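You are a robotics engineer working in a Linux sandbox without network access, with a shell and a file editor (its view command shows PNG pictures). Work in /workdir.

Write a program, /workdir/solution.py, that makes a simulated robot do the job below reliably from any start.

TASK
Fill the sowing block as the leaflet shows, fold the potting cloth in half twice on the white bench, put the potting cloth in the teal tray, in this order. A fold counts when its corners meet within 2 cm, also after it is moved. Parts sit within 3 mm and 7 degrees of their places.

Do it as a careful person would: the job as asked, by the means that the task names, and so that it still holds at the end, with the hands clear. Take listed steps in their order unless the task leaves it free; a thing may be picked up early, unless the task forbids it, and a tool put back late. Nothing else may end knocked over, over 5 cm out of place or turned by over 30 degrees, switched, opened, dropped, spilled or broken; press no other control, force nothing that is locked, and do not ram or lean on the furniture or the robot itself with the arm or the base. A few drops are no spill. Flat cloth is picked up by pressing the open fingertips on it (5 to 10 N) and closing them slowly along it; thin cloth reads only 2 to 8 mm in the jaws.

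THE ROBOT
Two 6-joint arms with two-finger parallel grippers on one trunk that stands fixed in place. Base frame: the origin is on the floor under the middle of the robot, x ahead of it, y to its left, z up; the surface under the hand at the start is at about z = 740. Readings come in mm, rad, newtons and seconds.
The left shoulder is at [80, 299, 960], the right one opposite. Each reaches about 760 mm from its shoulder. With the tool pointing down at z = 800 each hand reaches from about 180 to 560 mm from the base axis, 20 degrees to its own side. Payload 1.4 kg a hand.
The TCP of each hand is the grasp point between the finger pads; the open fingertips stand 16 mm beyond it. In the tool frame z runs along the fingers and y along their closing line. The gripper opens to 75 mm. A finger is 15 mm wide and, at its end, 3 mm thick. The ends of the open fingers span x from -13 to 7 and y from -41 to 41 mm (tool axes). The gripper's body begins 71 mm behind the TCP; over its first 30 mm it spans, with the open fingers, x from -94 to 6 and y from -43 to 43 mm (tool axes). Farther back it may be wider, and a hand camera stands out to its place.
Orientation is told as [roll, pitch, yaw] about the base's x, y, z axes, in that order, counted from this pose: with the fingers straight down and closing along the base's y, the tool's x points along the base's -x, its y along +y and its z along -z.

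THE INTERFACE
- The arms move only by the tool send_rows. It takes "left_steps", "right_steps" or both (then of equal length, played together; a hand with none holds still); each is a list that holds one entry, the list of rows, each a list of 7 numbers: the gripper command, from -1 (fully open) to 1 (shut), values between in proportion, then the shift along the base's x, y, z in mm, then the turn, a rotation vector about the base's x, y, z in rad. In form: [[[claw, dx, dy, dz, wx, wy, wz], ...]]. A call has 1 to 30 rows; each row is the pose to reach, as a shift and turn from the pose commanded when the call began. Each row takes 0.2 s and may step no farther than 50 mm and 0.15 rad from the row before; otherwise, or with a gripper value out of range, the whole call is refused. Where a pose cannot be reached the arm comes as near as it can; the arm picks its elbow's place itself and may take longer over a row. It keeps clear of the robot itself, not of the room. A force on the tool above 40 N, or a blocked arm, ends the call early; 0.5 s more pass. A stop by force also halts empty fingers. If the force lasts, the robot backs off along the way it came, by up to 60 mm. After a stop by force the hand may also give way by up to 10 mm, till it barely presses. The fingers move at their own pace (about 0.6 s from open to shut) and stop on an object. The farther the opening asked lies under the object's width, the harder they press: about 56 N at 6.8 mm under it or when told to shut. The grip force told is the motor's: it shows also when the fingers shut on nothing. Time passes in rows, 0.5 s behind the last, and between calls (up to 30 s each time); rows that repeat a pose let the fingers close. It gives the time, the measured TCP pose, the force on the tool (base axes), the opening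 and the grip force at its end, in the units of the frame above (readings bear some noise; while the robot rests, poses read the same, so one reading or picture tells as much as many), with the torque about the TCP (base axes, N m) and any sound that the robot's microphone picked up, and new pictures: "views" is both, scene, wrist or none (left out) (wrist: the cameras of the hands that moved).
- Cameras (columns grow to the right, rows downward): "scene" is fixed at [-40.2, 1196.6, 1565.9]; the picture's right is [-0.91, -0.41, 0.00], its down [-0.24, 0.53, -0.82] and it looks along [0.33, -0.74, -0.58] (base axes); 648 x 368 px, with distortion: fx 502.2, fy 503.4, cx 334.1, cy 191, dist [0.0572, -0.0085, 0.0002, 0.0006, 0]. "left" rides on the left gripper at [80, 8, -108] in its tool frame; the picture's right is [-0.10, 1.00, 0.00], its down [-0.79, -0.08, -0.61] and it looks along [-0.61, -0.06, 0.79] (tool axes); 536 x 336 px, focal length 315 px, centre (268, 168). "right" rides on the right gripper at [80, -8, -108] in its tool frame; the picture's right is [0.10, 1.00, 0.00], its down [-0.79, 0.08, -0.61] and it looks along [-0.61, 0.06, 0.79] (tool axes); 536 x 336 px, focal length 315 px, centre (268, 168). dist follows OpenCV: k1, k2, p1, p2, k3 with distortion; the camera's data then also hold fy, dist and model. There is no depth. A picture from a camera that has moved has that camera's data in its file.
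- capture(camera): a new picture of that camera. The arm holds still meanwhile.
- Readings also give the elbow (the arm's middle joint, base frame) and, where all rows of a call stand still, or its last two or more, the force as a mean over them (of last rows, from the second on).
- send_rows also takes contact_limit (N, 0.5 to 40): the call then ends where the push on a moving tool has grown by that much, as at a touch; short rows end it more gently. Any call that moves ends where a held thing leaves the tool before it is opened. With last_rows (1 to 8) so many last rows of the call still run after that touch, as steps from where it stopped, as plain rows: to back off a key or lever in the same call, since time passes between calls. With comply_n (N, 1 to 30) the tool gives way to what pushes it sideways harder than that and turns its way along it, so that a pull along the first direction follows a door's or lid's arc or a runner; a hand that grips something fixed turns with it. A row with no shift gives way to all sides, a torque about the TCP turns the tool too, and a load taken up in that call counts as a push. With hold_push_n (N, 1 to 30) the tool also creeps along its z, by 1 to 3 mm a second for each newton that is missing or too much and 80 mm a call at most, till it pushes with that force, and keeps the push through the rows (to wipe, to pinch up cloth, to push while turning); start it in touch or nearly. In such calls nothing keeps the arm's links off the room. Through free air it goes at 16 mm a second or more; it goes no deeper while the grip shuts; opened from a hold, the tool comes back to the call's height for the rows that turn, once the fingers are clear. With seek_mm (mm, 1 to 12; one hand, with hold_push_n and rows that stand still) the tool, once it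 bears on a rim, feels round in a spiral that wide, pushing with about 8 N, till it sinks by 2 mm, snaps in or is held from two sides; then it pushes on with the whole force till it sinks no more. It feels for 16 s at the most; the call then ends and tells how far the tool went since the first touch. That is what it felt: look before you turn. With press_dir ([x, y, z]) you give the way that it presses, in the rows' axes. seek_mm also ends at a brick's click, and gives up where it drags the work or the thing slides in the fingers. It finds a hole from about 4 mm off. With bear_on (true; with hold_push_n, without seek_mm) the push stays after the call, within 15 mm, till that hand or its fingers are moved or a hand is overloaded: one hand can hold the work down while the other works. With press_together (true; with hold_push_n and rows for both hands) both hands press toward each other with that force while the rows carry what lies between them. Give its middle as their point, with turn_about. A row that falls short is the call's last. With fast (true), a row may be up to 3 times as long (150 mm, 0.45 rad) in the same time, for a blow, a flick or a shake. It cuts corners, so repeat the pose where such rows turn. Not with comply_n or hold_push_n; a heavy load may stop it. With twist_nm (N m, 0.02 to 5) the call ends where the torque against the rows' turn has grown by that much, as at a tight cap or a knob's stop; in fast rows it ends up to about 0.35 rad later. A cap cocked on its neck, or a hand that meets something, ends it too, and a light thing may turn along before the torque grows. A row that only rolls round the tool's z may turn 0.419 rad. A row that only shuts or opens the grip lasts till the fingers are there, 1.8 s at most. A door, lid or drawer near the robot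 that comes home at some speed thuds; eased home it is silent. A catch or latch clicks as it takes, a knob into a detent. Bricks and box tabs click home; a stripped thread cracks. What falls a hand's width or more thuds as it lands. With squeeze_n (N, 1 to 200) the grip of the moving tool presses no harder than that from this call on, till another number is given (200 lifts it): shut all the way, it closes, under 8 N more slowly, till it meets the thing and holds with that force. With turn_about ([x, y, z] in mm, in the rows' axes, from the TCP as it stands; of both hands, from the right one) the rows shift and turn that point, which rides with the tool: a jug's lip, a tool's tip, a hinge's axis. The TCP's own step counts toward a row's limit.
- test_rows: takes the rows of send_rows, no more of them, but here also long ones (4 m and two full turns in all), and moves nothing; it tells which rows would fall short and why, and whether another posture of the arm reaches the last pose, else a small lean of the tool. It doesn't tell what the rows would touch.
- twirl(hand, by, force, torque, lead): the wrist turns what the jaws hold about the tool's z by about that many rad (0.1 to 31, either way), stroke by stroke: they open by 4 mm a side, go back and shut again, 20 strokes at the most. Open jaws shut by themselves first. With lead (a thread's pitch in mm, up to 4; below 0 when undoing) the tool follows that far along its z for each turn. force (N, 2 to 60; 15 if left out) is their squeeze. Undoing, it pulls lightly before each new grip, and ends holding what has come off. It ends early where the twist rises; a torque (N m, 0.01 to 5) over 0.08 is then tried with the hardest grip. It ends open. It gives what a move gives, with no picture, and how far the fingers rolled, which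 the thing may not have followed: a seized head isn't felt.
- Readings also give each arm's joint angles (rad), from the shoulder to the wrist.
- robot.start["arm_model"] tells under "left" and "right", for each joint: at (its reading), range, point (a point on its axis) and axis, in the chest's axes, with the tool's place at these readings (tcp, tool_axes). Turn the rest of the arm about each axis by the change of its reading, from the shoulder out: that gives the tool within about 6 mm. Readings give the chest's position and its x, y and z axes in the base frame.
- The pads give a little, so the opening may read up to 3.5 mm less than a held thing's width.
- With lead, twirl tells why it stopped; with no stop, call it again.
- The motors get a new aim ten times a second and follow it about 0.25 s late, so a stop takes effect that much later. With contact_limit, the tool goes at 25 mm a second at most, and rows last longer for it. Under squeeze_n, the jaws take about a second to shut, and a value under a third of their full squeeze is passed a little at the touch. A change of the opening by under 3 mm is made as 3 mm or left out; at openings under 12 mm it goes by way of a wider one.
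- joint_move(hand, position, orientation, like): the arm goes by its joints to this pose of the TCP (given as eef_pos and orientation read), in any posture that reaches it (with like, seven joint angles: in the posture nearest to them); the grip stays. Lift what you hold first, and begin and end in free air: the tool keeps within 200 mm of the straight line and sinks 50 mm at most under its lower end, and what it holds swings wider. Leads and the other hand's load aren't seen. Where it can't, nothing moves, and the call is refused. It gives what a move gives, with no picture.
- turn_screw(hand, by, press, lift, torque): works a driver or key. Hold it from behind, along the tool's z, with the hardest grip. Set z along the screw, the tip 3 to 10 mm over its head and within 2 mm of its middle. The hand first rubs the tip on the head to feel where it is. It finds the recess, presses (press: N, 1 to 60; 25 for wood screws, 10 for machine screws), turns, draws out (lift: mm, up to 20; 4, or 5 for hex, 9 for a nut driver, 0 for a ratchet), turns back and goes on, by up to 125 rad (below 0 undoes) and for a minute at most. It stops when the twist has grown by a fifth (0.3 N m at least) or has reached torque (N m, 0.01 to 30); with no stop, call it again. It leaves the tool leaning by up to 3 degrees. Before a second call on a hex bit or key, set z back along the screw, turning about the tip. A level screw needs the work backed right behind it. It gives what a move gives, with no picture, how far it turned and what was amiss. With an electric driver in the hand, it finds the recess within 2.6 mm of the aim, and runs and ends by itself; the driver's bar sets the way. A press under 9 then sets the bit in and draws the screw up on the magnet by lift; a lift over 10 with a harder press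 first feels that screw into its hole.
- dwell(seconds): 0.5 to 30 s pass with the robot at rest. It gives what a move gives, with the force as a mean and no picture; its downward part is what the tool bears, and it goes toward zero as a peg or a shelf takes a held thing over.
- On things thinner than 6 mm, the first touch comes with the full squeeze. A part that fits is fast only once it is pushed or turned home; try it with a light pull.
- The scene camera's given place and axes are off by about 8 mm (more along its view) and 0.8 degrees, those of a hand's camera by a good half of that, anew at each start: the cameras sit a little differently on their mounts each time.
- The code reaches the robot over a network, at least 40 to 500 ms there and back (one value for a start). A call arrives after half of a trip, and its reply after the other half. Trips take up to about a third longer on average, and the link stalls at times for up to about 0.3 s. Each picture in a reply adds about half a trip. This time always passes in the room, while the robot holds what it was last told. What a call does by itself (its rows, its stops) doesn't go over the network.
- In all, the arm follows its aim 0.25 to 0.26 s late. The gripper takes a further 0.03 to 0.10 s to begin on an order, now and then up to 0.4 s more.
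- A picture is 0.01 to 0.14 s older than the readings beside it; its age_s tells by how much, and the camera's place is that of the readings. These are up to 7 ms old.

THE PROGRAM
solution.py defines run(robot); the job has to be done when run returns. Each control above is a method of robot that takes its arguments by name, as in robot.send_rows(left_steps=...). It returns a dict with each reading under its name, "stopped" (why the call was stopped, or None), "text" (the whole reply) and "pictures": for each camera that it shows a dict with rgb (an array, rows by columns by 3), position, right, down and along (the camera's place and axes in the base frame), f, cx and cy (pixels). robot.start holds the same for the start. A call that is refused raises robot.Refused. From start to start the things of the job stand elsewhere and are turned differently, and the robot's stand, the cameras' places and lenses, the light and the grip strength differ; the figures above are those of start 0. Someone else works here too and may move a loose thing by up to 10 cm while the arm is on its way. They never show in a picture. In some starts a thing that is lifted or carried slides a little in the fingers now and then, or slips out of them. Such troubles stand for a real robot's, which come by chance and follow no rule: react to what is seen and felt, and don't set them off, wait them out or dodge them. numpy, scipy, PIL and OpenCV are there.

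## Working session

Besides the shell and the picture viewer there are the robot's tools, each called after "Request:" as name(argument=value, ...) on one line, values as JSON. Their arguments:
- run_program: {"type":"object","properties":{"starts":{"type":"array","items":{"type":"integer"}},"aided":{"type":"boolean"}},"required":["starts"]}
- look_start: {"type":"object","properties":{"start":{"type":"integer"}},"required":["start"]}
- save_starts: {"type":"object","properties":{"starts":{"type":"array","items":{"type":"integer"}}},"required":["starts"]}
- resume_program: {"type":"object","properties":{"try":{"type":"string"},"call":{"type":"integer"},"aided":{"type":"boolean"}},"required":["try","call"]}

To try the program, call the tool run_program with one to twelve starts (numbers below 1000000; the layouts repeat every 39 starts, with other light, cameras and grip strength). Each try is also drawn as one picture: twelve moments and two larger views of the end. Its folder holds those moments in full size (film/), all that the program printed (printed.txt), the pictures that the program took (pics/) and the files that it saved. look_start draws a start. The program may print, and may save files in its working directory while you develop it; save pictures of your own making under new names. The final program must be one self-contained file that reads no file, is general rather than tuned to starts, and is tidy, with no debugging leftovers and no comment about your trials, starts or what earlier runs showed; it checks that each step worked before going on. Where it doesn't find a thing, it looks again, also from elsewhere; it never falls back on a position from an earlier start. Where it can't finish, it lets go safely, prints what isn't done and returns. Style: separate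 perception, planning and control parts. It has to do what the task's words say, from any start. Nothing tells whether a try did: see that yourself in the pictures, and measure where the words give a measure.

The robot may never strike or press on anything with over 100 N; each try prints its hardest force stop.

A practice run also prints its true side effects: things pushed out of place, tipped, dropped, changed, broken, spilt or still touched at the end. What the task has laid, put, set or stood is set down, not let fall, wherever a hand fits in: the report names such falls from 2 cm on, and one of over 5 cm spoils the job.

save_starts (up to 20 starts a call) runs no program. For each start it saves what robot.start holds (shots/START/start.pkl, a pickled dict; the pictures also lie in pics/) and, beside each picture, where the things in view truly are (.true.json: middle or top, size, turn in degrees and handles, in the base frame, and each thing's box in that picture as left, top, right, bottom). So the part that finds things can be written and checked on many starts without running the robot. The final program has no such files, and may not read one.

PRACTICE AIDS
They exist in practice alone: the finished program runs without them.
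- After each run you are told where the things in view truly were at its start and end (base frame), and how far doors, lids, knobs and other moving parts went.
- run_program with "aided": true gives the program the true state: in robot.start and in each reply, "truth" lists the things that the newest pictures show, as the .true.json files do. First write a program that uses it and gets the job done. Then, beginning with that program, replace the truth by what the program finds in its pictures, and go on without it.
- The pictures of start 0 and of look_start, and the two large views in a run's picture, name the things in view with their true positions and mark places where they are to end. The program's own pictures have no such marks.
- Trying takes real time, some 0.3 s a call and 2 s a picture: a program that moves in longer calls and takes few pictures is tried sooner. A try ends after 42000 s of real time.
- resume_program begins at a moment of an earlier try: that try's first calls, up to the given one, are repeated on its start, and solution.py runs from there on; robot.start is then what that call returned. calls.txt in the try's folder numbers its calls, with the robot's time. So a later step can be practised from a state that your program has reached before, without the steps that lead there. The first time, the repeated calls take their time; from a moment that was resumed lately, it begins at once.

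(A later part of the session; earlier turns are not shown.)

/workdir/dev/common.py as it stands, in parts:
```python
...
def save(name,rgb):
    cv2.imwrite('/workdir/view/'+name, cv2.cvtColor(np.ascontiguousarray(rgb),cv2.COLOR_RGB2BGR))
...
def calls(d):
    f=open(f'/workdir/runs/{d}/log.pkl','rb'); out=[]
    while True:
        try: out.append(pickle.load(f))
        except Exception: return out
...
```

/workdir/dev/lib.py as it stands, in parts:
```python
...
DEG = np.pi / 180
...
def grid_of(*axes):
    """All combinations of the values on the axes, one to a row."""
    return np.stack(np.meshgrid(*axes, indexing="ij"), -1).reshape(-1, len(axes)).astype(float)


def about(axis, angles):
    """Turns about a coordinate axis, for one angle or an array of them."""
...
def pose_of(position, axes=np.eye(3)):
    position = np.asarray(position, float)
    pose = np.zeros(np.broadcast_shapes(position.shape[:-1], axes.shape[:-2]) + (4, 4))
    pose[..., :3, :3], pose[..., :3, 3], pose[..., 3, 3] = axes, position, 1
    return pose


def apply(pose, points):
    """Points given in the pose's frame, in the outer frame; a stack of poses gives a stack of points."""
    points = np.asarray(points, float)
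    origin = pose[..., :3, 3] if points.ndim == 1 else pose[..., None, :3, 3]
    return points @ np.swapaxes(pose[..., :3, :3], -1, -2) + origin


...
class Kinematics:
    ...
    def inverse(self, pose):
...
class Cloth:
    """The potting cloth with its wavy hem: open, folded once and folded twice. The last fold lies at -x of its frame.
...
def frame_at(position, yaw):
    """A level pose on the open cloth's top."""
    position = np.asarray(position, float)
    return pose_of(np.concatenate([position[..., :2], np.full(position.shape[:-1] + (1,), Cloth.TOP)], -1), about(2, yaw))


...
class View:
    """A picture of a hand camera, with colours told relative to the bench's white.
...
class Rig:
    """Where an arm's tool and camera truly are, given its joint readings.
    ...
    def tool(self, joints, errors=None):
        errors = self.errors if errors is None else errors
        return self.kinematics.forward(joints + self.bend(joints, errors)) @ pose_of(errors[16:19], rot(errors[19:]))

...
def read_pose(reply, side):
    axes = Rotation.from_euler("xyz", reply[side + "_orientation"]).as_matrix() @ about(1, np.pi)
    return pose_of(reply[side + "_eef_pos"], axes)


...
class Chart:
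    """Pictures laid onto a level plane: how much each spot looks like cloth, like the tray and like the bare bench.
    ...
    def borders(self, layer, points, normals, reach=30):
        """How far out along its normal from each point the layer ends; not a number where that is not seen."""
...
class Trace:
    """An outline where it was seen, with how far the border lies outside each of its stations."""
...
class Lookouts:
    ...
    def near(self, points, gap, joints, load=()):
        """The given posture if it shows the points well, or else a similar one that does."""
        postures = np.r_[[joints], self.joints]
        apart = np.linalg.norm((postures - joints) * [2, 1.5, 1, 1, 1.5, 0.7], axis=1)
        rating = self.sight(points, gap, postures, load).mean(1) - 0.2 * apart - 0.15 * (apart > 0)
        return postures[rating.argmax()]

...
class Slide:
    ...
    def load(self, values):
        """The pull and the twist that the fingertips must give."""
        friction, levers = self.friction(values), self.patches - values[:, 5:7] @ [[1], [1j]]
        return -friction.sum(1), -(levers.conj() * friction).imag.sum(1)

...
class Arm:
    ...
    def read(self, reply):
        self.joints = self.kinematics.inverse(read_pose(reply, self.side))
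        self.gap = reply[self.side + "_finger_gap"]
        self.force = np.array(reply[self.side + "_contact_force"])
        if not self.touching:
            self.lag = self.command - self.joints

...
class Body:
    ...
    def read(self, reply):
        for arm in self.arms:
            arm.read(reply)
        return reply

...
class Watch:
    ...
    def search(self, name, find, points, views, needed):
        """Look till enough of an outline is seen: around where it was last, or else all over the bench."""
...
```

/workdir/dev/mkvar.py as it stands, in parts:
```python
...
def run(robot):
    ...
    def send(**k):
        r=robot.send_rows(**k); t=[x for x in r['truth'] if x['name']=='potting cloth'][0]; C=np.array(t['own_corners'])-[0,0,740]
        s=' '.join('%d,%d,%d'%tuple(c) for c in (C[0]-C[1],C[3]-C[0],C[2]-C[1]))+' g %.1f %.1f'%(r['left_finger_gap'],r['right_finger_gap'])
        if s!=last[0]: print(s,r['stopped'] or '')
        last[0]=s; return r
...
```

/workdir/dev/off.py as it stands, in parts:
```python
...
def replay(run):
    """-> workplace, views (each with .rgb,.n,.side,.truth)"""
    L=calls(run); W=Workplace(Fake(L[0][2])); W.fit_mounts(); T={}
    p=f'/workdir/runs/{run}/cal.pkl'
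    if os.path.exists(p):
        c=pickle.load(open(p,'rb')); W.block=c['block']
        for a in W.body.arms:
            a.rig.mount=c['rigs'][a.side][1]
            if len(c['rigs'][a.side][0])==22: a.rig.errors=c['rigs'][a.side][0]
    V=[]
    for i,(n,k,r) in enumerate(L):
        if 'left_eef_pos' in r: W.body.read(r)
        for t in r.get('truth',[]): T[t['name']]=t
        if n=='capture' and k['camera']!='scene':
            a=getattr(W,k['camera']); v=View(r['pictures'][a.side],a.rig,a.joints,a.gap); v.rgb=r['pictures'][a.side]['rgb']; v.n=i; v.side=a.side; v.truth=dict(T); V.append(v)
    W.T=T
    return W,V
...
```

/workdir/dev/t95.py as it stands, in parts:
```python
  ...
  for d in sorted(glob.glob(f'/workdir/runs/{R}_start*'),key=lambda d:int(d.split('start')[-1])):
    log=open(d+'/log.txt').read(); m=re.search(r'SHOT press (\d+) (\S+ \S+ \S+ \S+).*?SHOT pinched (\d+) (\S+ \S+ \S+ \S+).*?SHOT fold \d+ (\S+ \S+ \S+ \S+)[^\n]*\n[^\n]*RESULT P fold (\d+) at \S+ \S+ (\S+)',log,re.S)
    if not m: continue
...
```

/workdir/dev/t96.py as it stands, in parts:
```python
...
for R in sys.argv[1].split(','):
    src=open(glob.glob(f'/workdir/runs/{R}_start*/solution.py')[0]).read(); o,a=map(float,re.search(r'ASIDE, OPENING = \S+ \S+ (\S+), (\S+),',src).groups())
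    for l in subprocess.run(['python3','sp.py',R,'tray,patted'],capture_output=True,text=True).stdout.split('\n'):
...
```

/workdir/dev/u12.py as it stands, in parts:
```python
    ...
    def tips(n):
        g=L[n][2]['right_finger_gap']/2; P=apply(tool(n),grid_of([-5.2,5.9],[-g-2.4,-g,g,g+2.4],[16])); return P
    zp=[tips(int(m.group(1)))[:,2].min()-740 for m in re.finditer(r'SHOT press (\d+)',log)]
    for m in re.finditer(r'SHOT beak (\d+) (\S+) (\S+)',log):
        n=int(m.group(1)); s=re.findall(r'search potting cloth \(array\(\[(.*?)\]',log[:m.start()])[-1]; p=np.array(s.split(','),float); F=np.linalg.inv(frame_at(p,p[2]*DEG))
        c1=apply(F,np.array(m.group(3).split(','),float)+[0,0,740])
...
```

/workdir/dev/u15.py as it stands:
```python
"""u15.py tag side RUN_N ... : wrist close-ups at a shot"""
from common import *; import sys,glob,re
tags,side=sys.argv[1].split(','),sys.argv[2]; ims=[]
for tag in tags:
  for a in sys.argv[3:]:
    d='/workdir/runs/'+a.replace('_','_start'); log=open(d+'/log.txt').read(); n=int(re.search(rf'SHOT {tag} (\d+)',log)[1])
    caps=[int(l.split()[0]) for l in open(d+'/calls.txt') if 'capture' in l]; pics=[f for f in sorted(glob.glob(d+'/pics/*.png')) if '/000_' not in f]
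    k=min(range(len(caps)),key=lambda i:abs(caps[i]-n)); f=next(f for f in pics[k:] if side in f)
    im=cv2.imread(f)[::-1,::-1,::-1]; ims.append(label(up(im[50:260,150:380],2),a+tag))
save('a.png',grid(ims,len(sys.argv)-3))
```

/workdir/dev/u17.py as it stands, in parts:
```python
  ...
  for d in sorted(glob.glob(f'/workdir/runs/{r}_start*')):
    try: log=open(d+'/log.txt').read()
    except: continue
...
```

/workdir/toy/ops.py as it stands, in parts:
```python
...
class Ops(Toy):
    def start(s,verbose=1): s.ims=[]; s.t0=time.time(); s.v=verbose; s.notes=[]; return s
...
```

```bash
cd /workdir/dev; for r in 060 066 067 068 084 095 096 100 104 105 117; do echo -n "$r:$(ls ../runs/${r}_*/log.pkl 2>/dev/null | wc -l) "; done; echo; timeout 550 python3 t74.py $(for r in 066 067 068 084 095 096 100 104 105 117; do [ $(ls ../runs/${r}_*/log.pkl 2>/dev/null | wc -l) -ge 11 ] && echo -n "$r,"; done | sed 's/,$//') | sed 's/_start/_/; s/  */ /g' | cut -c1-90
```

```text
060:0 066:0 067:0 068:0 084:0 095:12 096:12 100:12 104:0 105:12 117:12 
100_145 out -7.4 in0 37.7,-17.4 in3 31.2,-10.8 dz 1.2 z03 -2| D 5, -6 z -1 2.4
105_5 out -10.2 in0 37.4,-15.3 in3 31.7,-12.4 dz 1.1 z03 -2| D 0, 0 z -5 6.2
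095_66 out -6.6 in0 41.3,-19.2 in3 32.4,-15.8 dz 1.6 z03 -2| D 0, 1 z -29 8.2 7.5 4.8
117_301 out -5.4 in0 41.1,-16.3 in3 33.1,-13.1 dz 1.5 z03 -2| D 0, 0 z -18 9.6
105_18 out -8.5 in0 39.0,-14.1 in3 33.1,-11.4 dz 1.1 z03 -2| D -1, -1 z -4 8.0
100_183 out -8.2 in0 39.4,-16.3 in3 33.2,-12.7 dz 1.2 z03 -2| D 0, 0 z -7 8.2 3.5 3.5
105_7 out -6.1 in0 41.4, -9.1 in3 33.4,-13.1 dz 1.5 z03 -1| D 4, -1 z -30 3.5
095_84 out -6.3 in0 39.7,-18.3 in3 33.9,-15.0 dz 1.6 z03 -2| D 2, -2 z -3 4.3 4.3 4.3
095_82 out -5.7 in0 40.3,-17.5 in3 33.9,-14.1 dz 1.3 z03 -2| D 1, 1 z -30 9.8 7.6 2.9
105_10 out -8.0 in0 39.9,-14.6 in3 34.0,-10.8 dz 1.5 z03 -2| D -0, 1 z -5 3.6
096_144 out -6.0 in0 40.0,-17.7 in3 34.0,-14.6 dz 1.7 z03 -2| D -0, -1 z -4 4.2
100_176 out -5.8 in0 39.6,-17.8 in3 34.2,-14.3 dz 1.4 z03 -2| D 0, 0 z -4 4.2
095_75 out -7.9 in0 39.4,-19.7 in3 34.2,-14.1 dz 1.6 z03 -2| D 1, 0 z -3 5.0
117_282 out -5.9 in0 39.9,-15.2 in3 34.6,-13.0 dz 1.6 z03 -2| D -1, -1 z -4 4.1
095_88 out -5.3 in0 42.2,-18.1 in3 34.6,-15.3 dz 1.3 z03 -4| D 10,-13 z -33 5.3 5.3 5.3
096_135 out -5.4 in0 42.1,-18.3 in3 34.8,-11.5 dz 1.7 z03 -2| D -0, 1 z -27 5.9 5.9
100_182 out -8.2 in0 40.1,-17.5 in3 34.9,-11.7 dz 1.7 z03 -2| D 1, 0 z -5 4.7
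096_119 out -6.4 in0 40.2,-19.7 in3 34.9,-16.1 dz 1.6 z03 -2| D -1, 1 z -4 4.4
117_293 out -6.9 in0 39.9,-18.9 in3 35.0,-15.9 dz 1.5 z03 -2| D 0, 0 z -6 6.4
105_21 out -6.9 in0 39.9,-12.9 in3 35.4,-10.8 dz 1.5 z03 -3| D -0, 1 z -3 4.4
117_283 out -3.3 in0 44.0,-15.2 in3 35.4,-18.0 dz 1.6 z03 -3| D 1, 0 z -19 9.9
096_143 out -6.1 in0 42.4,-19.8 in3 35.5,-16.7 dz 1.6 z03 -7| D 8, -9 z -4 6.7 4.6
100_165 out -6.9 in0 40.5,-16.6 in3 35.8,-12.2 dz 1.6 z03 -3| D 0, 0 z -2 4.9
100_156 out -4.2 in0 42.1,-18.7 in3 35.9,-15.0 dz 1.7 z03 -2| D 0, 0 z -7 7.6 8.3 8.6
096_141 out -6.5 in0 41.0,-18.2 in3 36.0,-15.2 dz 1.5 z03 -2| D 3, -2 z -4 6.2
096_117 out -5.9 in0 41.2,-17.6 in3 36.1,-14.7 dz 1.6 z03 -4| D 1, -1 z -5 4.4
117_279 out -5.7 in0 41.7,-16.4 in3 36.2,-14.5 dz 1.5 z03 -2| D -2, 1 z -6 8.7
095_76 out -2.8 in0 42.5,-15.6 in3 36.2,-12.1 dz 1.5 z03 -2| D 1, 0 z -4 4.3
105_15 out -2.3 in0 45.1, -9.6 in3 36.2,-11.2 dz 1.6 z03 -1| D 2, -2 z -31 3.1
095_74 out -5.7 in0 41.5,-18.4 in3 36.3,-14.6 dz 1.6 z03 -2| D -0, 1 z -5 6.4 5.5
105_1 out -5.6 in0 39.8,-15.7 in3 36.3,-10.4 dz 1.7 z03 -2| D -1, -0 z -4 6.1
095_68 out -4.7 in0 42.8,-20.1 in3 36.4,-14.5 dz 1.6 z03 -2| D 0, 0 z -5 4.0
117_288 out -6.2 in0 40.9,-16.6 in3 36.5,-11.5 dz 1.6 z03 -2| D -0, 1 z -4 4.3
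095_73 out -4.8 in0 42.6,-16.5 in3 36.6,-12.8 dz 1.4 z03 -2| D 6, -6 z -5 5.7
100_180 out -5.7 in0 41.8,-17.4 in3 36.8,-13.4 dz 1.7 z03 -2| D 0, 0 z -4 5.6
105_20 out -4.8 in0 43.1,-16.3 in3 36.9,-12.6 dz 1.7 z03 -9| D 22,-24 z -5 7.3
095_41 out -4.8 in0 42.2,-17.1 in3 36.9,-13.5 dz 1.5 z03 -2| D -0, 1 z -4 4.8 4.8 4.8
096_127 out -3.1 in0 42.8,-17.1 in3 37.0,-13.0 dz 1.5 z03 -2| D -0, 1 z -6 6.8 7.6 8.0
117_291 out -4.3 in0 42.1,-16.8 in3 37.1,-11.7 dz 1.5 z03 -3| D -1, 1 z -5 6.4
096_126 out -5.8 in0 42.2,-19.4 in3 37.2,-15.5 dz 1.9 z03 -2| D 0, 0 z -4 7.0 4.2
105_14 out -3.4 in0 42.4,-14.8 in3 37.4,-10.9 dz 1.4 z03 -2| D 3, 1 z -4 6.5
117_287 out -5.2 in0 42.3,-18.8 in3 37.7,-15.5 dz 1.3 z03 -2| D -1, -0 z -3 6.2
095_85 out -4.4 in0 42.3,-17.9 in3 37.9,-14.3 dz 1.3 z03 -2| D -1, 1 z -3 7.3 3.8
096_155 out -5.0 in0 42.9,-18.5 in3 37.9,-13.3 dz 1.6 z03 -2| D -0, 1 z -4 6.4 5.1
105_9 out -5.0 in0 42.8,-15.3 in3 38.0, -9.9 dz 1.6 z03 -2| D -1, 1 z -4 4.0
117_278 out -4.9 in0 42.4,-15.7 in3 38.4,-10.7 dz 1.8 z03 -5| D 0, 1 z -3 4.4
096_151 out -4.7 in0 42.3,-17.5 in3 38.5,-13.1 dz 1.3 z03 -4| D -1, -0 z -5 7.0 6.2
117_280 out -3.9 in0 43.7,-18.5 in3 38.6,-16.6 dz 1.6 z03 -2| D 15,-19 z -5 6.1
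117_274 out -2.9 in0 45.0,-17.6 in3 38.8,-14.2 dz 1.5 z03 -5| D 15,-12 z -6 6.3
100_177 out -3.5 in0 44.1,-18.5 in3 39.4,-13.0 dz 1.8 z03 -2| D -2, 1 z -9 7.6 3.2
100_157 out -3.9 in0 43.7,-16.9 in3 39.5,-15.4 dz 1.6 z03 -7| D 14,-15 z -10 9.6 10.1 8.3
095_77 out 15.1 in0 62.4, -5.4 in3 40.9,-18.3 dz 1.5 z03 0| D 7,-10 z -19 2.7
105_0 out -7.6 in0 40.4,-10.6 in3 42.4,-12.5 dz 1.3 z03 -1| D 13,-13 z -3 4.0
```

```bash
cd /workdir; cat src/28_seecloth.py; sed -n '/^class Outline/,/^class Hand/p' src/10_things.py | head -80; sed -n '/^class View/,/^def snap/p' src/20_see.py | head -110
```

```text
# ======================================================================================================
# Perception: the bench from above, the cloth and the tray
# ======================================================================================================

class Chart:
    """Pictures laid onto a level plane: how much each spot looks like cloth, like the tray and like the bare bench.

    sights are pairs of a view and a mask of its usable pixels. Close and steep rays count most.
    """

    CELL = 2.0
    SPOTS = grid_of(np.arange(120, 860, CELL), np.arange(-720, 360, CELL)).reshape(370, 540, 2)

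    def __init__(self, sights, height):
        spots = np.dstack([self.SPOTS, np.full(self.SPOTS.shape[:2], height)])
        total, weight = 0.0, 1e-12
        for view, usable in sights:
            pixels, rays = view.project(spots), view.camera[:3, 3] - spots
            share = (sample(usable, pixels) > 0.99) * (300 / np.linalg.norm(rays, axis=2))**6 * unit(rays)[..., 2]**12
            colours = np.dstack([soft(view.red, 0.05, 0.38), soft(-view.red, 0.1, 0.4),
                                 soft(np.hypot(view.red, view.blue), 0.16, 0.08) * soft(view.light, 0.2, 0.35)])
            total, weight = total + share[..., None] * sample(colours, pixels), weight + share
        self.cloth, self.teal, self.bare = cv2.split((total / weight[..., None]).astype(np.float32))
        self.seen = (weight > 1e-7).astype(np.float32)

    def at(self, layer, points):
        return sample(layer, ((points[..., :2] - self.SPOTS[0, 0]) / self.CELL)[..., ::-1])

    def largest(self, mask):
        """The places of the mask's largest patch."""
        count, labels, stats, _ = cv2.connectedComponentsWithStats(cv2.morphologyEx(mask.astype(np.uint8), cv2.MORPH_OPEN, np.ones((3, 3))))
        return self.SPOTS[labels == 1 + stats[1:, cv2.CC_STAT_AREA].argmax()] if count > 1 else np.zeros((0, 2))

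    def borders(self, layer, points, normals, reach=30):
        """How far out along its normal from each point the layer ends; not a number where that is not seen."""
        steps = np.arange(-reach, reach) + 0.5
        across = np.cross(normals, UP)[:, None, None] * np.array([-4, 0, 4])[:, None, None]
        lines = points[:, None, None] + normals[:, None, None] * steps[:, None] + across
        values, seen = self.at(layer, lines).mean(1), self.at(self.seen, lines).min(1) > 0.99
        first = ((values < 0.5) | ~seen).argmax(1)
        near = np.abs(np.arange(len(steps)) + 0.5 - first[:, None]) < 4
        offsets = first - 4 + (values * near).sum(1) - reach
        return np.where((first >= 4) & (seen | ~near).all(1), offsets, np.nan)

    def fit(self, layer, outline, frame):
        """Move a level frame till the outline lies on the layer's border."""
        slopes = np.c_[outline.normals[:, :2], np.cross(outline.points, outline.normals)[:, 2] / 100]
        for reach in (50, 40, 30):
            offsets = self.borders(layer, apply(frame, outline.points), outline.normals @ frame[:3, :3].T, reach)
            known = ~np.isnan(offsets)
            step = least_squares(lambda step: np.r_[slopes[known] @ step - offsets[known], step / 20], np.zeros(3), loss="soft_l1", f_scale=2).x
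            frame = frame @ pose_of([*step[:2], 0], about(2, step[2] / 100))
        return Trace(outline, frame, offsets - slopes @ step)

    def find(self, layer, outline, edge, yaw=None):
        """The outline fitted to the layer's largest patch on the bench, turned about as given or else as fits best."""
        places = self.largest((layer > 0.7) & (self.SPOTS[..., 0] > edge))
        if len(places) * self.CELL**2 < 6000:
            return None
        middle, _, angle = cv2.minAreaRect(places.astype(np.float32))
        yaws = angle * DEG + np.arange(4) * np.pi / 2
        if yaw is not None:
            yaws = [yaws[np.abs(wrap(yaws - yaw)).argmin()]]
        return min((self.fit(layer, outline, frame_at(middle, turn)) for turn in yaws), key=lambda trace: trace.misfit)

    def front_edge(self):
        """The x of the bench's front edge, as far as the robot's trunk leaves it in sight."""
        band = np.abs(self.SPOTS[0, :, 1] + 150) < 350
        bare, seen = (layer[:, band].sum(1) for layer in (self.bare, self.seen * (1 - self.teal)))
        gain = np.cumsum(0.35 * seen - bare)[self.SPOTS[:, 0, 0] < 400]
        return max(self.SPOTS[gain.argmax(), 0, 0], TRUNK_HALF[0])


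@dataclass
class Trace:
    """An outline where it was seen, with how far the border lies outside each of its stations."""

    outline: Outline
    frame: np.ndarray
    offsets: np.ndarray

    @property
    def seen(self):
        return np.mean(~np.isnan(self.offsets))

    @property
    def misfit(self):
        return np.mean(np.minimum(np.nan_to_num(np.abs(self.offsets), nan=10), 20))

    @property
    def stagger(self):
        """How far the layers of folded cloth are shifted along the fold, told by its length on the side of the corners."""
        sides = np.nan_to_num(self.offsets).reshape(4, 5)
        return abs((sides[1] + sides[3, ::-1])[:3].max())

    @property
    def points(self):
        return apply(self.frame, self.outline.points + self.outline.normals * np.nan_to_num(self.offsets)[:, None])
class Outline:
    """A level rectangle by half its size, with five stations on each side from +x round to -y.

    Bulges move the stations outward, and height is how far the border may stand up.
    """

    def __init__(self, half, bulges=0.0, sides=(0, 1, 2, 3), height=0.0):
        self.half, self.height = np.array(half, float), height
        self.normals = np.repeat(about(2, np.array(sides) * np.pi / 2)[..., 0], 5, 0)
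        along = np.cross(UP, self.normals) * np.tile([-0.9, -0.45, 0, 0.45, 0.9], len(sides))[:, None]
        self.points = (self.normals + along) * np.r_[half, 0] + self.normals * np.reshape(bulges, (-1, 1))


class Cloth:
    """The potting cloth with its wavy hem: open, folded once and folded twice. The last fold lies at -x of its frame.

    The line that halves the open cloth runs along the y of the frame MIDDLE.
    """

    TOP = BENCH + 1
    OPEN = Outline([171, 162], [[1, 0, 7, 2, 1], [-5, -12, -8, -7, 0], [1, -10, -6, -6, 2], [-1, -1, 8, 5, 5]])
    MIDDLE = pose_of([0.5, 0, 0], about(2, -0.9 * DEG))
    STRIP = Outline([84, 162], height=20)
    PACKET = Outline([81, 85], height=30)
    END = Outline([30, 84], sides=(0, 1, 3))


class Tray:
    """The teal tray. Its frame lies on the bench under its middle."""

    INNER = np.array([107.0, 117.0])
    OUTER = Outline(INNER + 4)
    FLOOR, RIM = BENCH + 4, BENCH + 25


def frame_at(position, yaw):
    """A level pose on the open cloth's top."""
    position = np.asarray(position, float)
    return pose_of(np.concatenate([position[..., :2], np.full(position.shape[:-1] + (1,), Cloth.TOP)], -1), about(2, yaw))


def place_of(frame):
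    """The x, y and yaw of a level frame."""
    return np.r_[frame[:2, 3], heading(frame[:3, 0])]
class View:
    """A picture of a hand camera, with colours told relative to the bench's white.

    load and other are the hulls of what the hand holds, in the tool frame, and of the other arm.
    """

    def __init__(self, picture, rig, joints, gap, load=(), other=()):
        self.rig, self.lens, self.joints, self.gap, self.load, self.other = rig, rig.lens, joints, gap, load, other
        rgb = picture["rgb"].astype(np.float32)
        self.edges = cv2.GaussianBlur(np.sqrt(rgb + 8), (0, 0), 0.7)
        right, down = (cv2.Sobel(self.edges, -1, *order, scale=1 / 8) for order in ((1, 0), (0, 1)))
        self.tensor = cv2.GaussianBlur(np.dstack([(right * right).sum(2), (right * down).sum(2), (down * down).sum(2)]), (0, 0), 1.2)
        self.place()
        smooth = cv2.GaussianBlur(rgb, (0, 0), 0.8) + 6
        relative = smooth / self.bench_white(smooth)
        self.light = relative.mean(2)
        self.red = np.log(relative[..., 0] / relative[..., 1])
        self.blue = np.log(relative[..., 2] / relative[..., 1])

    def place(self, pitch=0.0):
        """Take the camera's pose from the rig's present calibration, with the wrist pitched by so much more."""
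        self.tool = self.rig.tool(self.joints + pitch * np.eye(6)[3])
        self.camera = self.tool @ self.rig.mount
        pixels = grid_of(*map(np.arange, self.lens.shape))[:, ::-1]
        beyond = np.abs(self.on_plane(pixels, TRUNK_MIDDLE[2] + TRUNK_HALF[2]) - TRUNK_MIDDLE) - TRUNK_HALF
        past_trunk = (beyond[:, :2].max(1) > 8) | (self.camera[0, 3] > 250) | (self.camera[2, 3] < 860)
        self.free = self.lens.free_of(self.rig.mount, Hand.hulls(self.gap)) * past_trunk.reshape(self.lens.shape)

    def bench_white(self, rgb):
        pixels = grid_of(np.arange(0, self.lens.shape[1], 4), np.arange(0, self.lens.shape[0], 4))
        colours, spots = sample(rgb, pixels), self.on_plane(pixels, BENCH)
        plain = ((sample(self.free, pixels) > 0.5) & (colours.max(1) < 1.35 * colours.min(1)) & (colours[:, 1] > 100)
                 & (np.abs(spots[:, 0] - 450) < 300) & (np.abs(spots[:, 1]) < 650))
        if plain.sum() > 150:
            self.rig.white = np.median(colours[plain], 0)
        return self.rig.white

    def project(self, points):
        return self.lens.project(self.camera, points)

    def on_plane(self, pixels, height):
        rays = np.concatenate([(pixels - self.lens.centre) / self.lens.focal, np.ones_like(pixels[..., :1])], -1)
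        rays = rays @ self.camera[:3, :3].T
        return self.camera[:3, 3] + rays * (height - self.camera[2, 3]) / np.minimum(rays[..., 2:], -1e-3)

    def free_of(self, hulls, margin=2):
        return self.free * self.lens.free_of(self.camera, hulls, margin)

    def normals(self, points, directions):
        """Pixels of points on an edge, and the edge's normals in the picture."""
        pixels = self.project(points)
        along = unit(self.project(points + directions * 0.5) - pixels)
        return pixels, along[..., ::-1] * [1, -1]

    def find_edges(self, pixels, normals, reach):
        """Offset and weight of the strongest colour edge within reach along each normal."""
        steps = np.arange(-reach - 0.5, reach + 0.51, 0.25)
        profile = sample(self.edges, pixels[:, None] + steps[:, None] * normals[:, None])
        slope, steps = np.linalg.norm(profile[:, 4:] - profile[:, :-4], axis=2), steps[2:-2]
        peak, strength = slope.argmax(1), slope.max(1)
        crest = np.maximum(slope - 0.8 * strength[:, None], 0) * (np.abs(steps - steps[peak, None]) < 1.1)
        offsets = (crest * steps).sum(1) / (crest.sum(1) + 1e-9)
        return offsets, np.minimum(strength / 1.2, 1) * (peak > 0) * (peak < len(steps) - 1)


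@dataclass
class Fit:
    pose: np.ndarray
    covariance: np.ndarray
    support: float
    count: int


def spread_of(shift, turn, axes=np.eye(3)):
    """Information matrix of a pose known to these standard deviations along and about the axes."""
    scaled = np.kron(np.eye(2), axes) / np.r_[np.broadcast_to(shift, 3), np.broadcast_to(turn, 3)]
    return scaled @ scaled.T


def snap(view, usable, outline, pose, shifts):
```

```bash
cd /workdir/dev; python3 u15.py press left 105_0 105_1 105_5 105_20; cat lib.py | head -20; cat common.py
```

```text
"""Fill the sowing block, fold the potting cloth twice and put it in the teal tray.

Lengths are in mm and angles in rad. Poses are 4x4 matrices, in the base frame unless said otherwise.
The file runs from geometry and the models of the things through perception, planning and control to the job.
"""
import itertools
from dataclasses import dataclass
from functools import partial

import cv2
import numpy as np
from scipy.optimize import least_squares
from scipy.spatial.transform import Rotation

DEG = np.pi / 180
UP = np.array([0.0, 0.0, 1.0])


class Failure(Exception):
    """A step that did not work."""
import pickle, json, numpy as np, cv2
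def load(s):
    return pickle.load(open(f'/workdir/shots/{s}/start.pkl','rb'))
def truth(s):
    T={}
    for c in ('scene','left','right'):
        for t in json.load(open(f'/workdir/shots/{s}/pics/000_{c}.true.json'))['things']:
            T.setdefault(t['name'],t)
    return T
def save(name,rgb):
    cv2.imwrite('/workdir/view/'+name, cv2.cvtColor(np.ascontiguousarray(rgb),cv2.COLOR_RGB2BGR))
def grid(ims,n):
    h=max(i.shape[0] for i in ims); w=max(i.shape[1] for i in ims)
    out=np.zeros((h*((len(ims)+n-1)//n),w*n,3),np.uint8)
    for k,i in enumerate(ims):
        out[(k//n)*h:(k//n)*h+i.shape[0],(k%n)*w:(k%n)*w+i.shape[1]]=i
    return out
def label(im,t):
    im=np.ascontiguousarray(im).copy()
    cv2.putText(im,str(t),(4,16),cv2.FONT_HERSHEY_SIMPLEX,0.55,(255,255,0),2)
    return im
from scipy.spatial.transform import Rotation as Rot
def up(i,k): return cv2.resize(np.ascontiguousarray(i),None,fx=k,fy=k,interpolation=cv2.INTER_CUBIC)
def rlog(d): return pickle.load(open(f'/workdir/runs/{d}/log.pkl','rb'))
def calls(d):
    f=open(f'/workdir/runs/{d}/log.pkl','rb'); out=[]
    while True:
        try: out.append(pickle.load(f))
        except Exception: return out
def scatter(x,y,c=None,xl=None,yl=None,title='',size=260,step=None):
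    x,y=np.asarray(x,float),np.asarray(y,float); xl=xl or (x.min(),x.max()); yl=yl or (y.min(),y.max()); im=np.full((size,size,3),255,np.uint8)
    f=lambda a,b:(int((a-xl[0])/(xl[1]-xl[0])*size),int(size-(b-yl[0])/(yl[1]-yl[0])*size))
    if step:
        for a in np.arange(np.ceil(xl[0]/step)*step,xl[1],step): cv2.line(im,f(a,yl[0]),f(a,yl[1]),(225,)*3 if a else (120,)*3)
        for a in np.arange(np.ceil(yl[0]/step)*step,yl[1],step): cv2.line(im,f(xl[0],a),f(xl[1],a),(225,)*3 if a else (120,)*3)
    c=np.zeros(len(x)) if c is None else (np.asarray(c,float)-np.min(c))/(np.ptp(c)+1e-9)
    for a,b,k in zip(x,y,c): cv2.circle(im,f(a,b),2,(int(255*k),0,int(255*(1-k))),-1)
    cv2.rectangle(im,(0,0),(size-1,size-1),(0,0,0)); cv2.putText(im,title,(4,14),0,.45,(0,0,0)); return im
```

View /workdir/view/a.png

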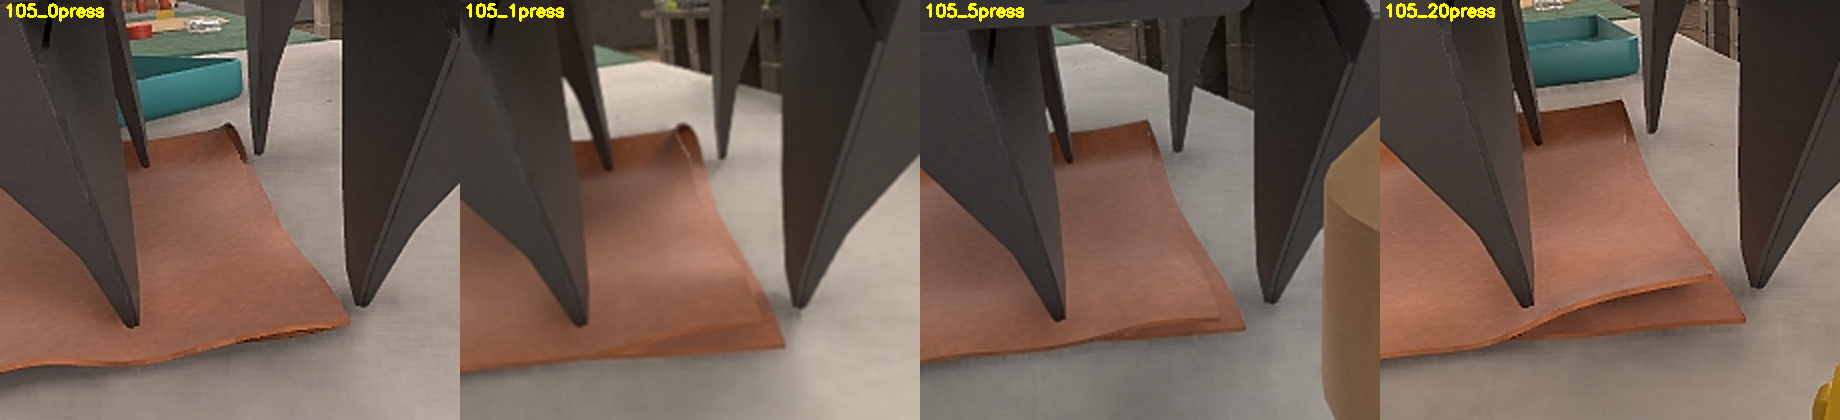

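```bash
cd /workdir/dev; cat > u18.py <<'E'
"""u18.py RUNS: hem at the open corner by trace, by the left camera at hover (and at the press), against truth"""
from off import *; import re
rows=[]
for R in sys.argv[1].split(','):
  for d in sorted(glob.glob(f'/workdir/runs/{R}_start*')):
    run=d.split('/')[-1]; log=open(d+'/log.txt').read()
    if 'SHOT press' not in log or 'SHOT pinched' not in log: continue
    L=calls(run); cal=pickle.load(open(d+'/cal.pkl','rb')); rig=Rig(cal.get('start') or L[0][2],'left'); rig.errors,rig.mount=cal['rigs']['left']
    m=re.search(r'SHOT press (\d+)',log); a=int(m[1]); b=int(re.search(r'SHOT pinched (\d+)',log).group(1)); pre=log[:m.start()]
    def C(i):
        while True:
            t=[x for x in L[i][2].get('truth',[]) if x['name']=='potting cloth']
            if t: return np.array(t[0]['own_corners'])
            i-=1
    p=np.array(re.findall(r'search potting cloth \(array\(\[(.*?)\]',pre)[-1].split(','),float); o=np.array([np.nan if x=='-' else float(x) for x in re.findall(r'OFFS S (.*)',pre)[-1].replace('|','').split()])
    strip=Trace(Cloth.STRIP,frame_at(p,p[2]*DEG),o); border=apply(np.linalg.inv(strip.frame),strip.points); near=strip.frame@pose_of([border[4,0],border[5,1],0],about(2,-90*DEG)); N=np.linalg.inv(near)
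    def view(i):
        r=next(x[2] for x in L[i::-1] if 'left_eef_pos' in x[2]); return View(L[i][2]['pictures']['left'],rig,rig.kinematics.inverse(read_pose(r,'left')),r['left_finger_gap'])
    caps=[i for i in range(a+1) if L[i][0]=='capture' and L[i][1]['camera']=='left']; u=int(re.findall(r'\[(\d+) \d+s\]\s+unmoved',pre)[-1])
    h=[i for i in caps if i<=u][-1]; out=[]
    for i in (h,caps[-1]):
        v=view(i); ch=Chart([(v,v.free)],Cloth.TOP+1)
        out.append(np.r_[ch.borders(ch.cloth,apply(near,grid_of([0],[-8,-17,-30],[0])),np.tile(-near[:3,0],(3,1)),12),ch.borders(ch.cloth,apply(near,grid_of([8],[0],[0])),near[None,:3,1],12)]*[-1,-1,-1,1])
    r=L[a-1][2]; T=rig.tool(rig.kinematics.inverse(read_pose(r,'left'))); g=r['left_finger_gap']; tips=apply(N,apply(T,np.array([[0,s*g/2,16] for s in(1,-1)]))); c=apply(N,C(h)); cp=apply(N,C(a)); e=apply(N,C(b)); D=(e[1]-e[2])-(cp[1]-cp[2])
    rows.append(np.r_[c[0,:2],c[3,:2],cp[0,0]-c[0,0],tips[:,0].max(),tips[:,0].min(),out[0],out[1],D[0]])
    print(run.replace('start',''),' '.join('%5.1f'%x for x in rows[-1]))
rows=np.array(rows); np.save('/tmp/u18.npy',rows)
E
echo "c0 c3 moved inner outer | hover x8 x17 x30 y | press | D"; timeout 570 python3 u18.py 100,105,117
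```

```text
c0 c3 moved inner outer | hover x8 x17 x30 y | press | D
100_145   2.3   1.0   8.5  -4.7   1.0  40.5  -4.6   2.9   3.3   4.3   0.3   2.9   3.3   4.3   0.3   5.3
100_156   0.4  -0.3   4.5  -4.1   1.0  43.2  -3.1  -1.6  -1.8  -0.8  -3.8  -1.6  -1.8  -0.8  -3.8   0.0
100_157  -3.4  -1.0   0.9  -3.5   2.1  42.5  -5.1  -4.7  -5.1  -4.4  -4.6  -4.7  -5.1  -4.4  -4.6  13.8
100_165   1.3  -0.7   4.9  -5.3   1.0  42.4  -4.9   1.9   1.8   2.6  -3.1   1.9   1.8   2.6  -3.1   0.0
100_176   0.6   1.2   6.0  -2.3   1.0  40.8  -4.6   0.4   0.6   1.6  -1.8   0.4   0.6   1.6  -1.8   0.0
100_177   0.6   1.0   4.0  -3.7   0.0  44.1  -3.5   0.6   0.5   1.5  -3.8   0.6   0.5   1.5  -3.8  -2.1
100_180   1.5   0.2   6.2  -2.9   1.0  43.9  -3.5   1.8   0.6   1.3  -5.9   1.8   0.6   1.3  -5.9  -0.0
100_182   1.3  -1.0   6.4  -7.0   3.0  44.0  -4.4   0.3  -0.2   0.8  -4.5   0.3  -0.2   0.8  -4.5   1.0
100_183   1.5  -0.1   7.7  -2.8   1.0  41.8  -5.8   1.1   0.7   1.7  -3.8   1.1   0.7   1.7  -3.8   0.0
105_0   1.1  -4.3  -2.0  -2.4  -1.0  40.5  -7.5  -1.7  -3.0  -2.2  -7.0  -1.7  -3.0  -2.2  -7.0  13.5
105_1  -1.6   1.6   1.8  -3.8   4.1  42.1  -3.3  -1.4  -1.0   0.2   0.1  -1.4  -1.0   0.2   0.1  -1.0
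105_10  -0.2   0.9   5.6  -3.2   2.0  41.2  -6.8  -1.5  -1.2  -0.4  -2.2  -1.5  -1.2  -0.4  -2.2  -0.2
105_14  -2.0   1.1   3.0  -2.9   0.0  40.0  -5.9  -1.2  -1.3  -0.4  -3.3  -1.2  -1.3  -0.4  -3.3   2.9
105_15  -4.3  -1.1   3.7  -0.2   1.0  41.1  -6.5  -5.4  -5.5  -4.2  -3.7  -5.4  -5.5  -4.2  -3.7   2.0
105_18   1.0   0.1   5.8  -2.9   1.0  40.7  -6.7  -0.2   0.0   1.2  -2.6  -0.2   0.0   1.2  -2.6  -0.7
105_20   0.4   1.3   4.5  -1.6   0.0  43.0  -4.9  -0.3  -0.2   0.8  -3.0  -0.3  -0.2   0.8  -3.0  21.5
105_21   0.6  -0.3   5.1  -2.5   1.0  41.0  -5.8   1.1   0.8   1.7  -4.0   1.1   0.8   1.7  -4.0  -0.2
105_5   1.6  -0.4   6.1  -2.6   1.0  39.6  -7.9   0.0  -0.0   0.9  -2.9   0.0  -0.0   0.9  -2.9   0.0
105_7  -1.4  -4.5   5.6  -0.5   0.0  40.0  -7.5  -0.8  -2.6  -1.9  -4.3  -0.8  -2.6  -1.9  -4.3   4.0
105_9   0.2   0.5   3.8  -4.1  -0.1  42.5  -5.4  -0.7  -0.5   0.5  -2.7  -0.7  -0.5   0.5  -2.7  -1.1
117_274  -2.3   2.5   1.9  -1.6   0.3  42.5  -5.4  -3.7  -3.3  -2.2  -1.4  -3.7  -3.3  -2.2  -1.4  14.8
117_278   0.0   0.6   2.8  -4.6   1.0  42.9  -4.5  -0.5  -0.4   0.3  -2.6  -0.5  -0.4   0.3  -2.6   0.0
117_279  -0.1   0.7   4.4  -1.6   1.2  42.4  -5.0  -2.3  -2.1  -1.1  -3.2  -2.3  -2.1  -1.1  -3.2  -2.2
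117_280   0.2   0.5   5.2  -1.5   0.0  43.6  -3.9  -2.9  -2.6  -1.7  -1.3  -2.9  -2.6  -1.7  -1.3  15.0
117_282   1.4  -1.1   6.7  -3.5   1.0  42.0  -3.9   1.4   0.6   1.6  -4.6   1.4   0.6   1.6  -4.6  -0.9
117_283  -2.6  -3.0   7.2  -1.0   2.2  43.5  -3.7  -2.1  -4.0  -2.8  -5.9  -2.1  -4.0  -2.8  -5.9   1.0
117_287  -0.7   2.4   3.8  -0.9   0.0  41.1  -6.4   0.1   0.3   1.4  -0.9   0.1   0.3   1.4  -0.9  -1.0
117_288   0.8   0.6   4.3  -5.9   0.2  41.5  -5.6   0.6   0.4   1.3  -3.8   0.6   0.4   1.3  -3.8  -0.2
117_291   0.6   2.2   4.5  -3.2   0.0  42.3  -4.1  -0.3   0.2   1.2  -0.5  -0.3   0.2   1.2  -0.5  -1.1
117_293   2.0   0.9   6.9  -2.2   0.0  41.5  -5.3  -0.1   0.1   0.7  -2.3  -0.1   0.1   0.7  -2.3   0.0
117_301  -0.4  -1.0   7.5  -4.2   0.0  40.4  -6.0   0.4   0.5   1.6  -3.5   0.4   0.5   1.6  -3.5   0.0
```

```bash
cd /workdir/dev; sed -i 's/for i in range(a+1) if/for i in range(a+3) if/; s/\[-8,-17,-30\]/[-9,-12,-17]/' u18.py; timeout 570 python3 u18.py 105; grep -B9 "SHOT press" ../runs/105_start20/log.txt | cut -c1-100;  grep -B9 "SHOT press" ../runs/100_start177/log.txt | cut -c1-100
```

```text
105_0   1.1  -4.3  -2.0  -2.4  -1.0  40.5  -7.5  -1.8  -3.0  -3.0  -7.0   nan   nan   nan   2.4  13.5
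105_1  -1.6   1.6   1.8  -3.8   4.1  42.1  -3.3  -1.4  -1.3  -1.0   0.1   nan   nan   nan   9.1  -1.0
105_10  -0.2   0.9   5.6  -3.2   2.0  41.2  -6.8  -1.5  -1.5  -1.2  -2.2   nan   nan   1.4   6.5  -0.2
105_14  -2.0   1.1   3.0  -2.9   0.0  40.0  -5.9  -1.5  -1.5  -1.3  -3.3   nan   nan   nan   4.6   2.9
105_15  -4.3  -1.1   3.7  -0.2   1.0  41.1  -6.5  -6.0  -5.9  -5.5  -3.7   nan   nan   nan   4.0   2.0
105_18   1.0   0.1   5.8  -2.9   1.0  40.7  -6.7  -0.3  -0.2   0.0  -2.6   nan   nan   1.4   5.1  -0.7
105_20   0.4   1.3   4.5  -1.6   0.0  43.0  -4.9  -0.4  -0.4  -0.2  -3.0   nan   nan   nan   1.7  21.5
105_21   0.6  -0.3   5.1  -2.5   1.0  41.0  -5.8   0.8   0.7   0.8  -4.0   2.3   nan   2.7   1.7  -0.2
105_5   1.6  -0.4   6.1  -2.6   1.0  39.6  -7.9  -0.2  -0.2  -0.0  -2.9   nan   nan   0.9   4.2   0.0
105_7  -1.4  -4.5   5.6  -0.5   0.0  40.0  -7.5  -1.2  -2.4  -2.6  -4.3   nan   nan   nan   2.8   4.0
105_9   0.2   0.5   3.8  -4.1  -0.1  42.5  -5.4  -0.7  -0.7  -0.5  -2.7   nan   nan   nan   2.7  -1.1
[171 319s]   search potting cloth (array([504.81,  -7.69,  88.81]), np.float64(1.0), np.float64(2.5)
[173 320s] SHOT slid 173 341,80,1 664,64,1 668,66,3 345,77,3 top 17 g 72.8 0.0
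[173 320s] RESULT S slid 5 at 505 -8 89 | 84,166 75,-158 77,-162 81,162
[173 320s] OFFS S -6 -4 5 1 -1 | 4 1 -2 -2 -2 | 1 -3 -3 -2 9 | 2 0 -2 0 -1
[173 320s] flip 0.3 [341, 79, -1, -87, 0, 0, 29, -2, 1, 28, 1, -24, 30, 0, 0, 19, -3, -11, 18, 0, -2
[181 340s]   unmoved 0 37
[182 342s]    settle [-0.44  1.22 -1.41] [ 0.22  0.35 -0.04]
[183 343s]    settle [ 0.81  0.08 -1.8 ] [-0.02 -0.   -0.08]
[183 343s]    settle [-0.1   0.24  1.34] [-0.09 -0.02  0.17]
[189 347s] SHOT press 187 341,80,1 664,64,1 668,66,3 347,76,10 top 17 g 47.9 44.0
[517 919s] SHOT slid 517 352,43,1 674,6,1 677,10,3 355,38,3 top 17 g 24.4 0.0
[517 919s] RESULT S slid 6 at 509 -54 85 | 84,164 73,-160 78,-162 79,161
[517 919s] OFFS S -4 -2 6 1 -1 | 3 0 -3 -4 -5 | 3 -4 -5 -5 8 | 0 -3 -2 0 0
[517 919s] flip 0.4 [351, 42, -5, -86, 0, 0, 28, -2, -4, 27, 5, -20, 30, 0, 0, 17, -3, -12, 18, 2, -
[525 943s]   unmoved 0 33
[526 945s]    settle [-2.18 -0.39  0.28] [ 0.11 -0.05 -0.06]
[527 946s]    settle [-0.46  1.44 -0.77] [ 0.12 -0.41  0.25]
[528 948s]    settle [-0.68  0.53 -0.58] [ 0.12 -0.41  0.13]
[528 948s]    settle [0.18 0.97 0.55] [-0.05 -0.05  0.13]
[530 951s] SHOT press 530 352,43,1 674,7,1 676,10,3 356,37,3 top 18 g 47.6 43.8
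```

```bash
cd /workdir/dev; sed -i 's/\[-9,-12,-17\]/[-17,-35,-45]/' u18.py; timeout 570 python3 u18.py 105 >/dev/null; python3 -c "
import numpy as np; np.set_printoptions(precision=1,suppress=True,linewidth=150)
r=np.load('/tmp/u18.npy'); print('moved inner | hover17 35-17 45-17 | in(hover35) in(press35) in(press45) D'); print(np.c_[r[:,4],r[:,5],r[:,7],r[:,8]-r[:,7],r[:,9]-r[:,7],r[:,5]-r[:,8],r[:,5]-r[:,12],r[:,5]-r[:,13],r[:,15]])"
```

```text
moved inner | hover17 35-17 45-17 | in(hover35) in(press35) in(press45) D
[[-1.  40.5 -3.   1.3  2.6 42.2 40.2 38.8 13.5]
 [ 4.1 42.1 -1.   1.7  2.8 41.3 36.1 35.3 -1. ]
 [ 2.  41.2 -1.2  1.4  2.3 41.  38.2 37.1 -0.2]
 [ 0.  40.  -1.3  1.5  2.7 39.8 37.9 36.8  2.9]
 [ 1.  41.1 -5.5  1.8  3.2 44.7 40.1 38.7  2. ]
 [ 1.  40.7  0.   1.6  2.8 39.  36.9 35.4 -0.7]
 [ 0.  43.  -0.2  1.4  2.3 41.8 39.3 38.2 21.5]
 [ 1.  41.   0.8  1.2  2.2 39.  36.5 35.4 -0.2]
 [ 1.  39.6 -0.   1.5  2.6 38.2 36.9 36.   0. ]
 [ 0.  40.  -2.6  1.2  2.3 41.3 38.5 37.3  4. ]
 [-0.1 42.5 -0.5  1.5  2.5 41.5 40.5 39.4 -1.1]]
```

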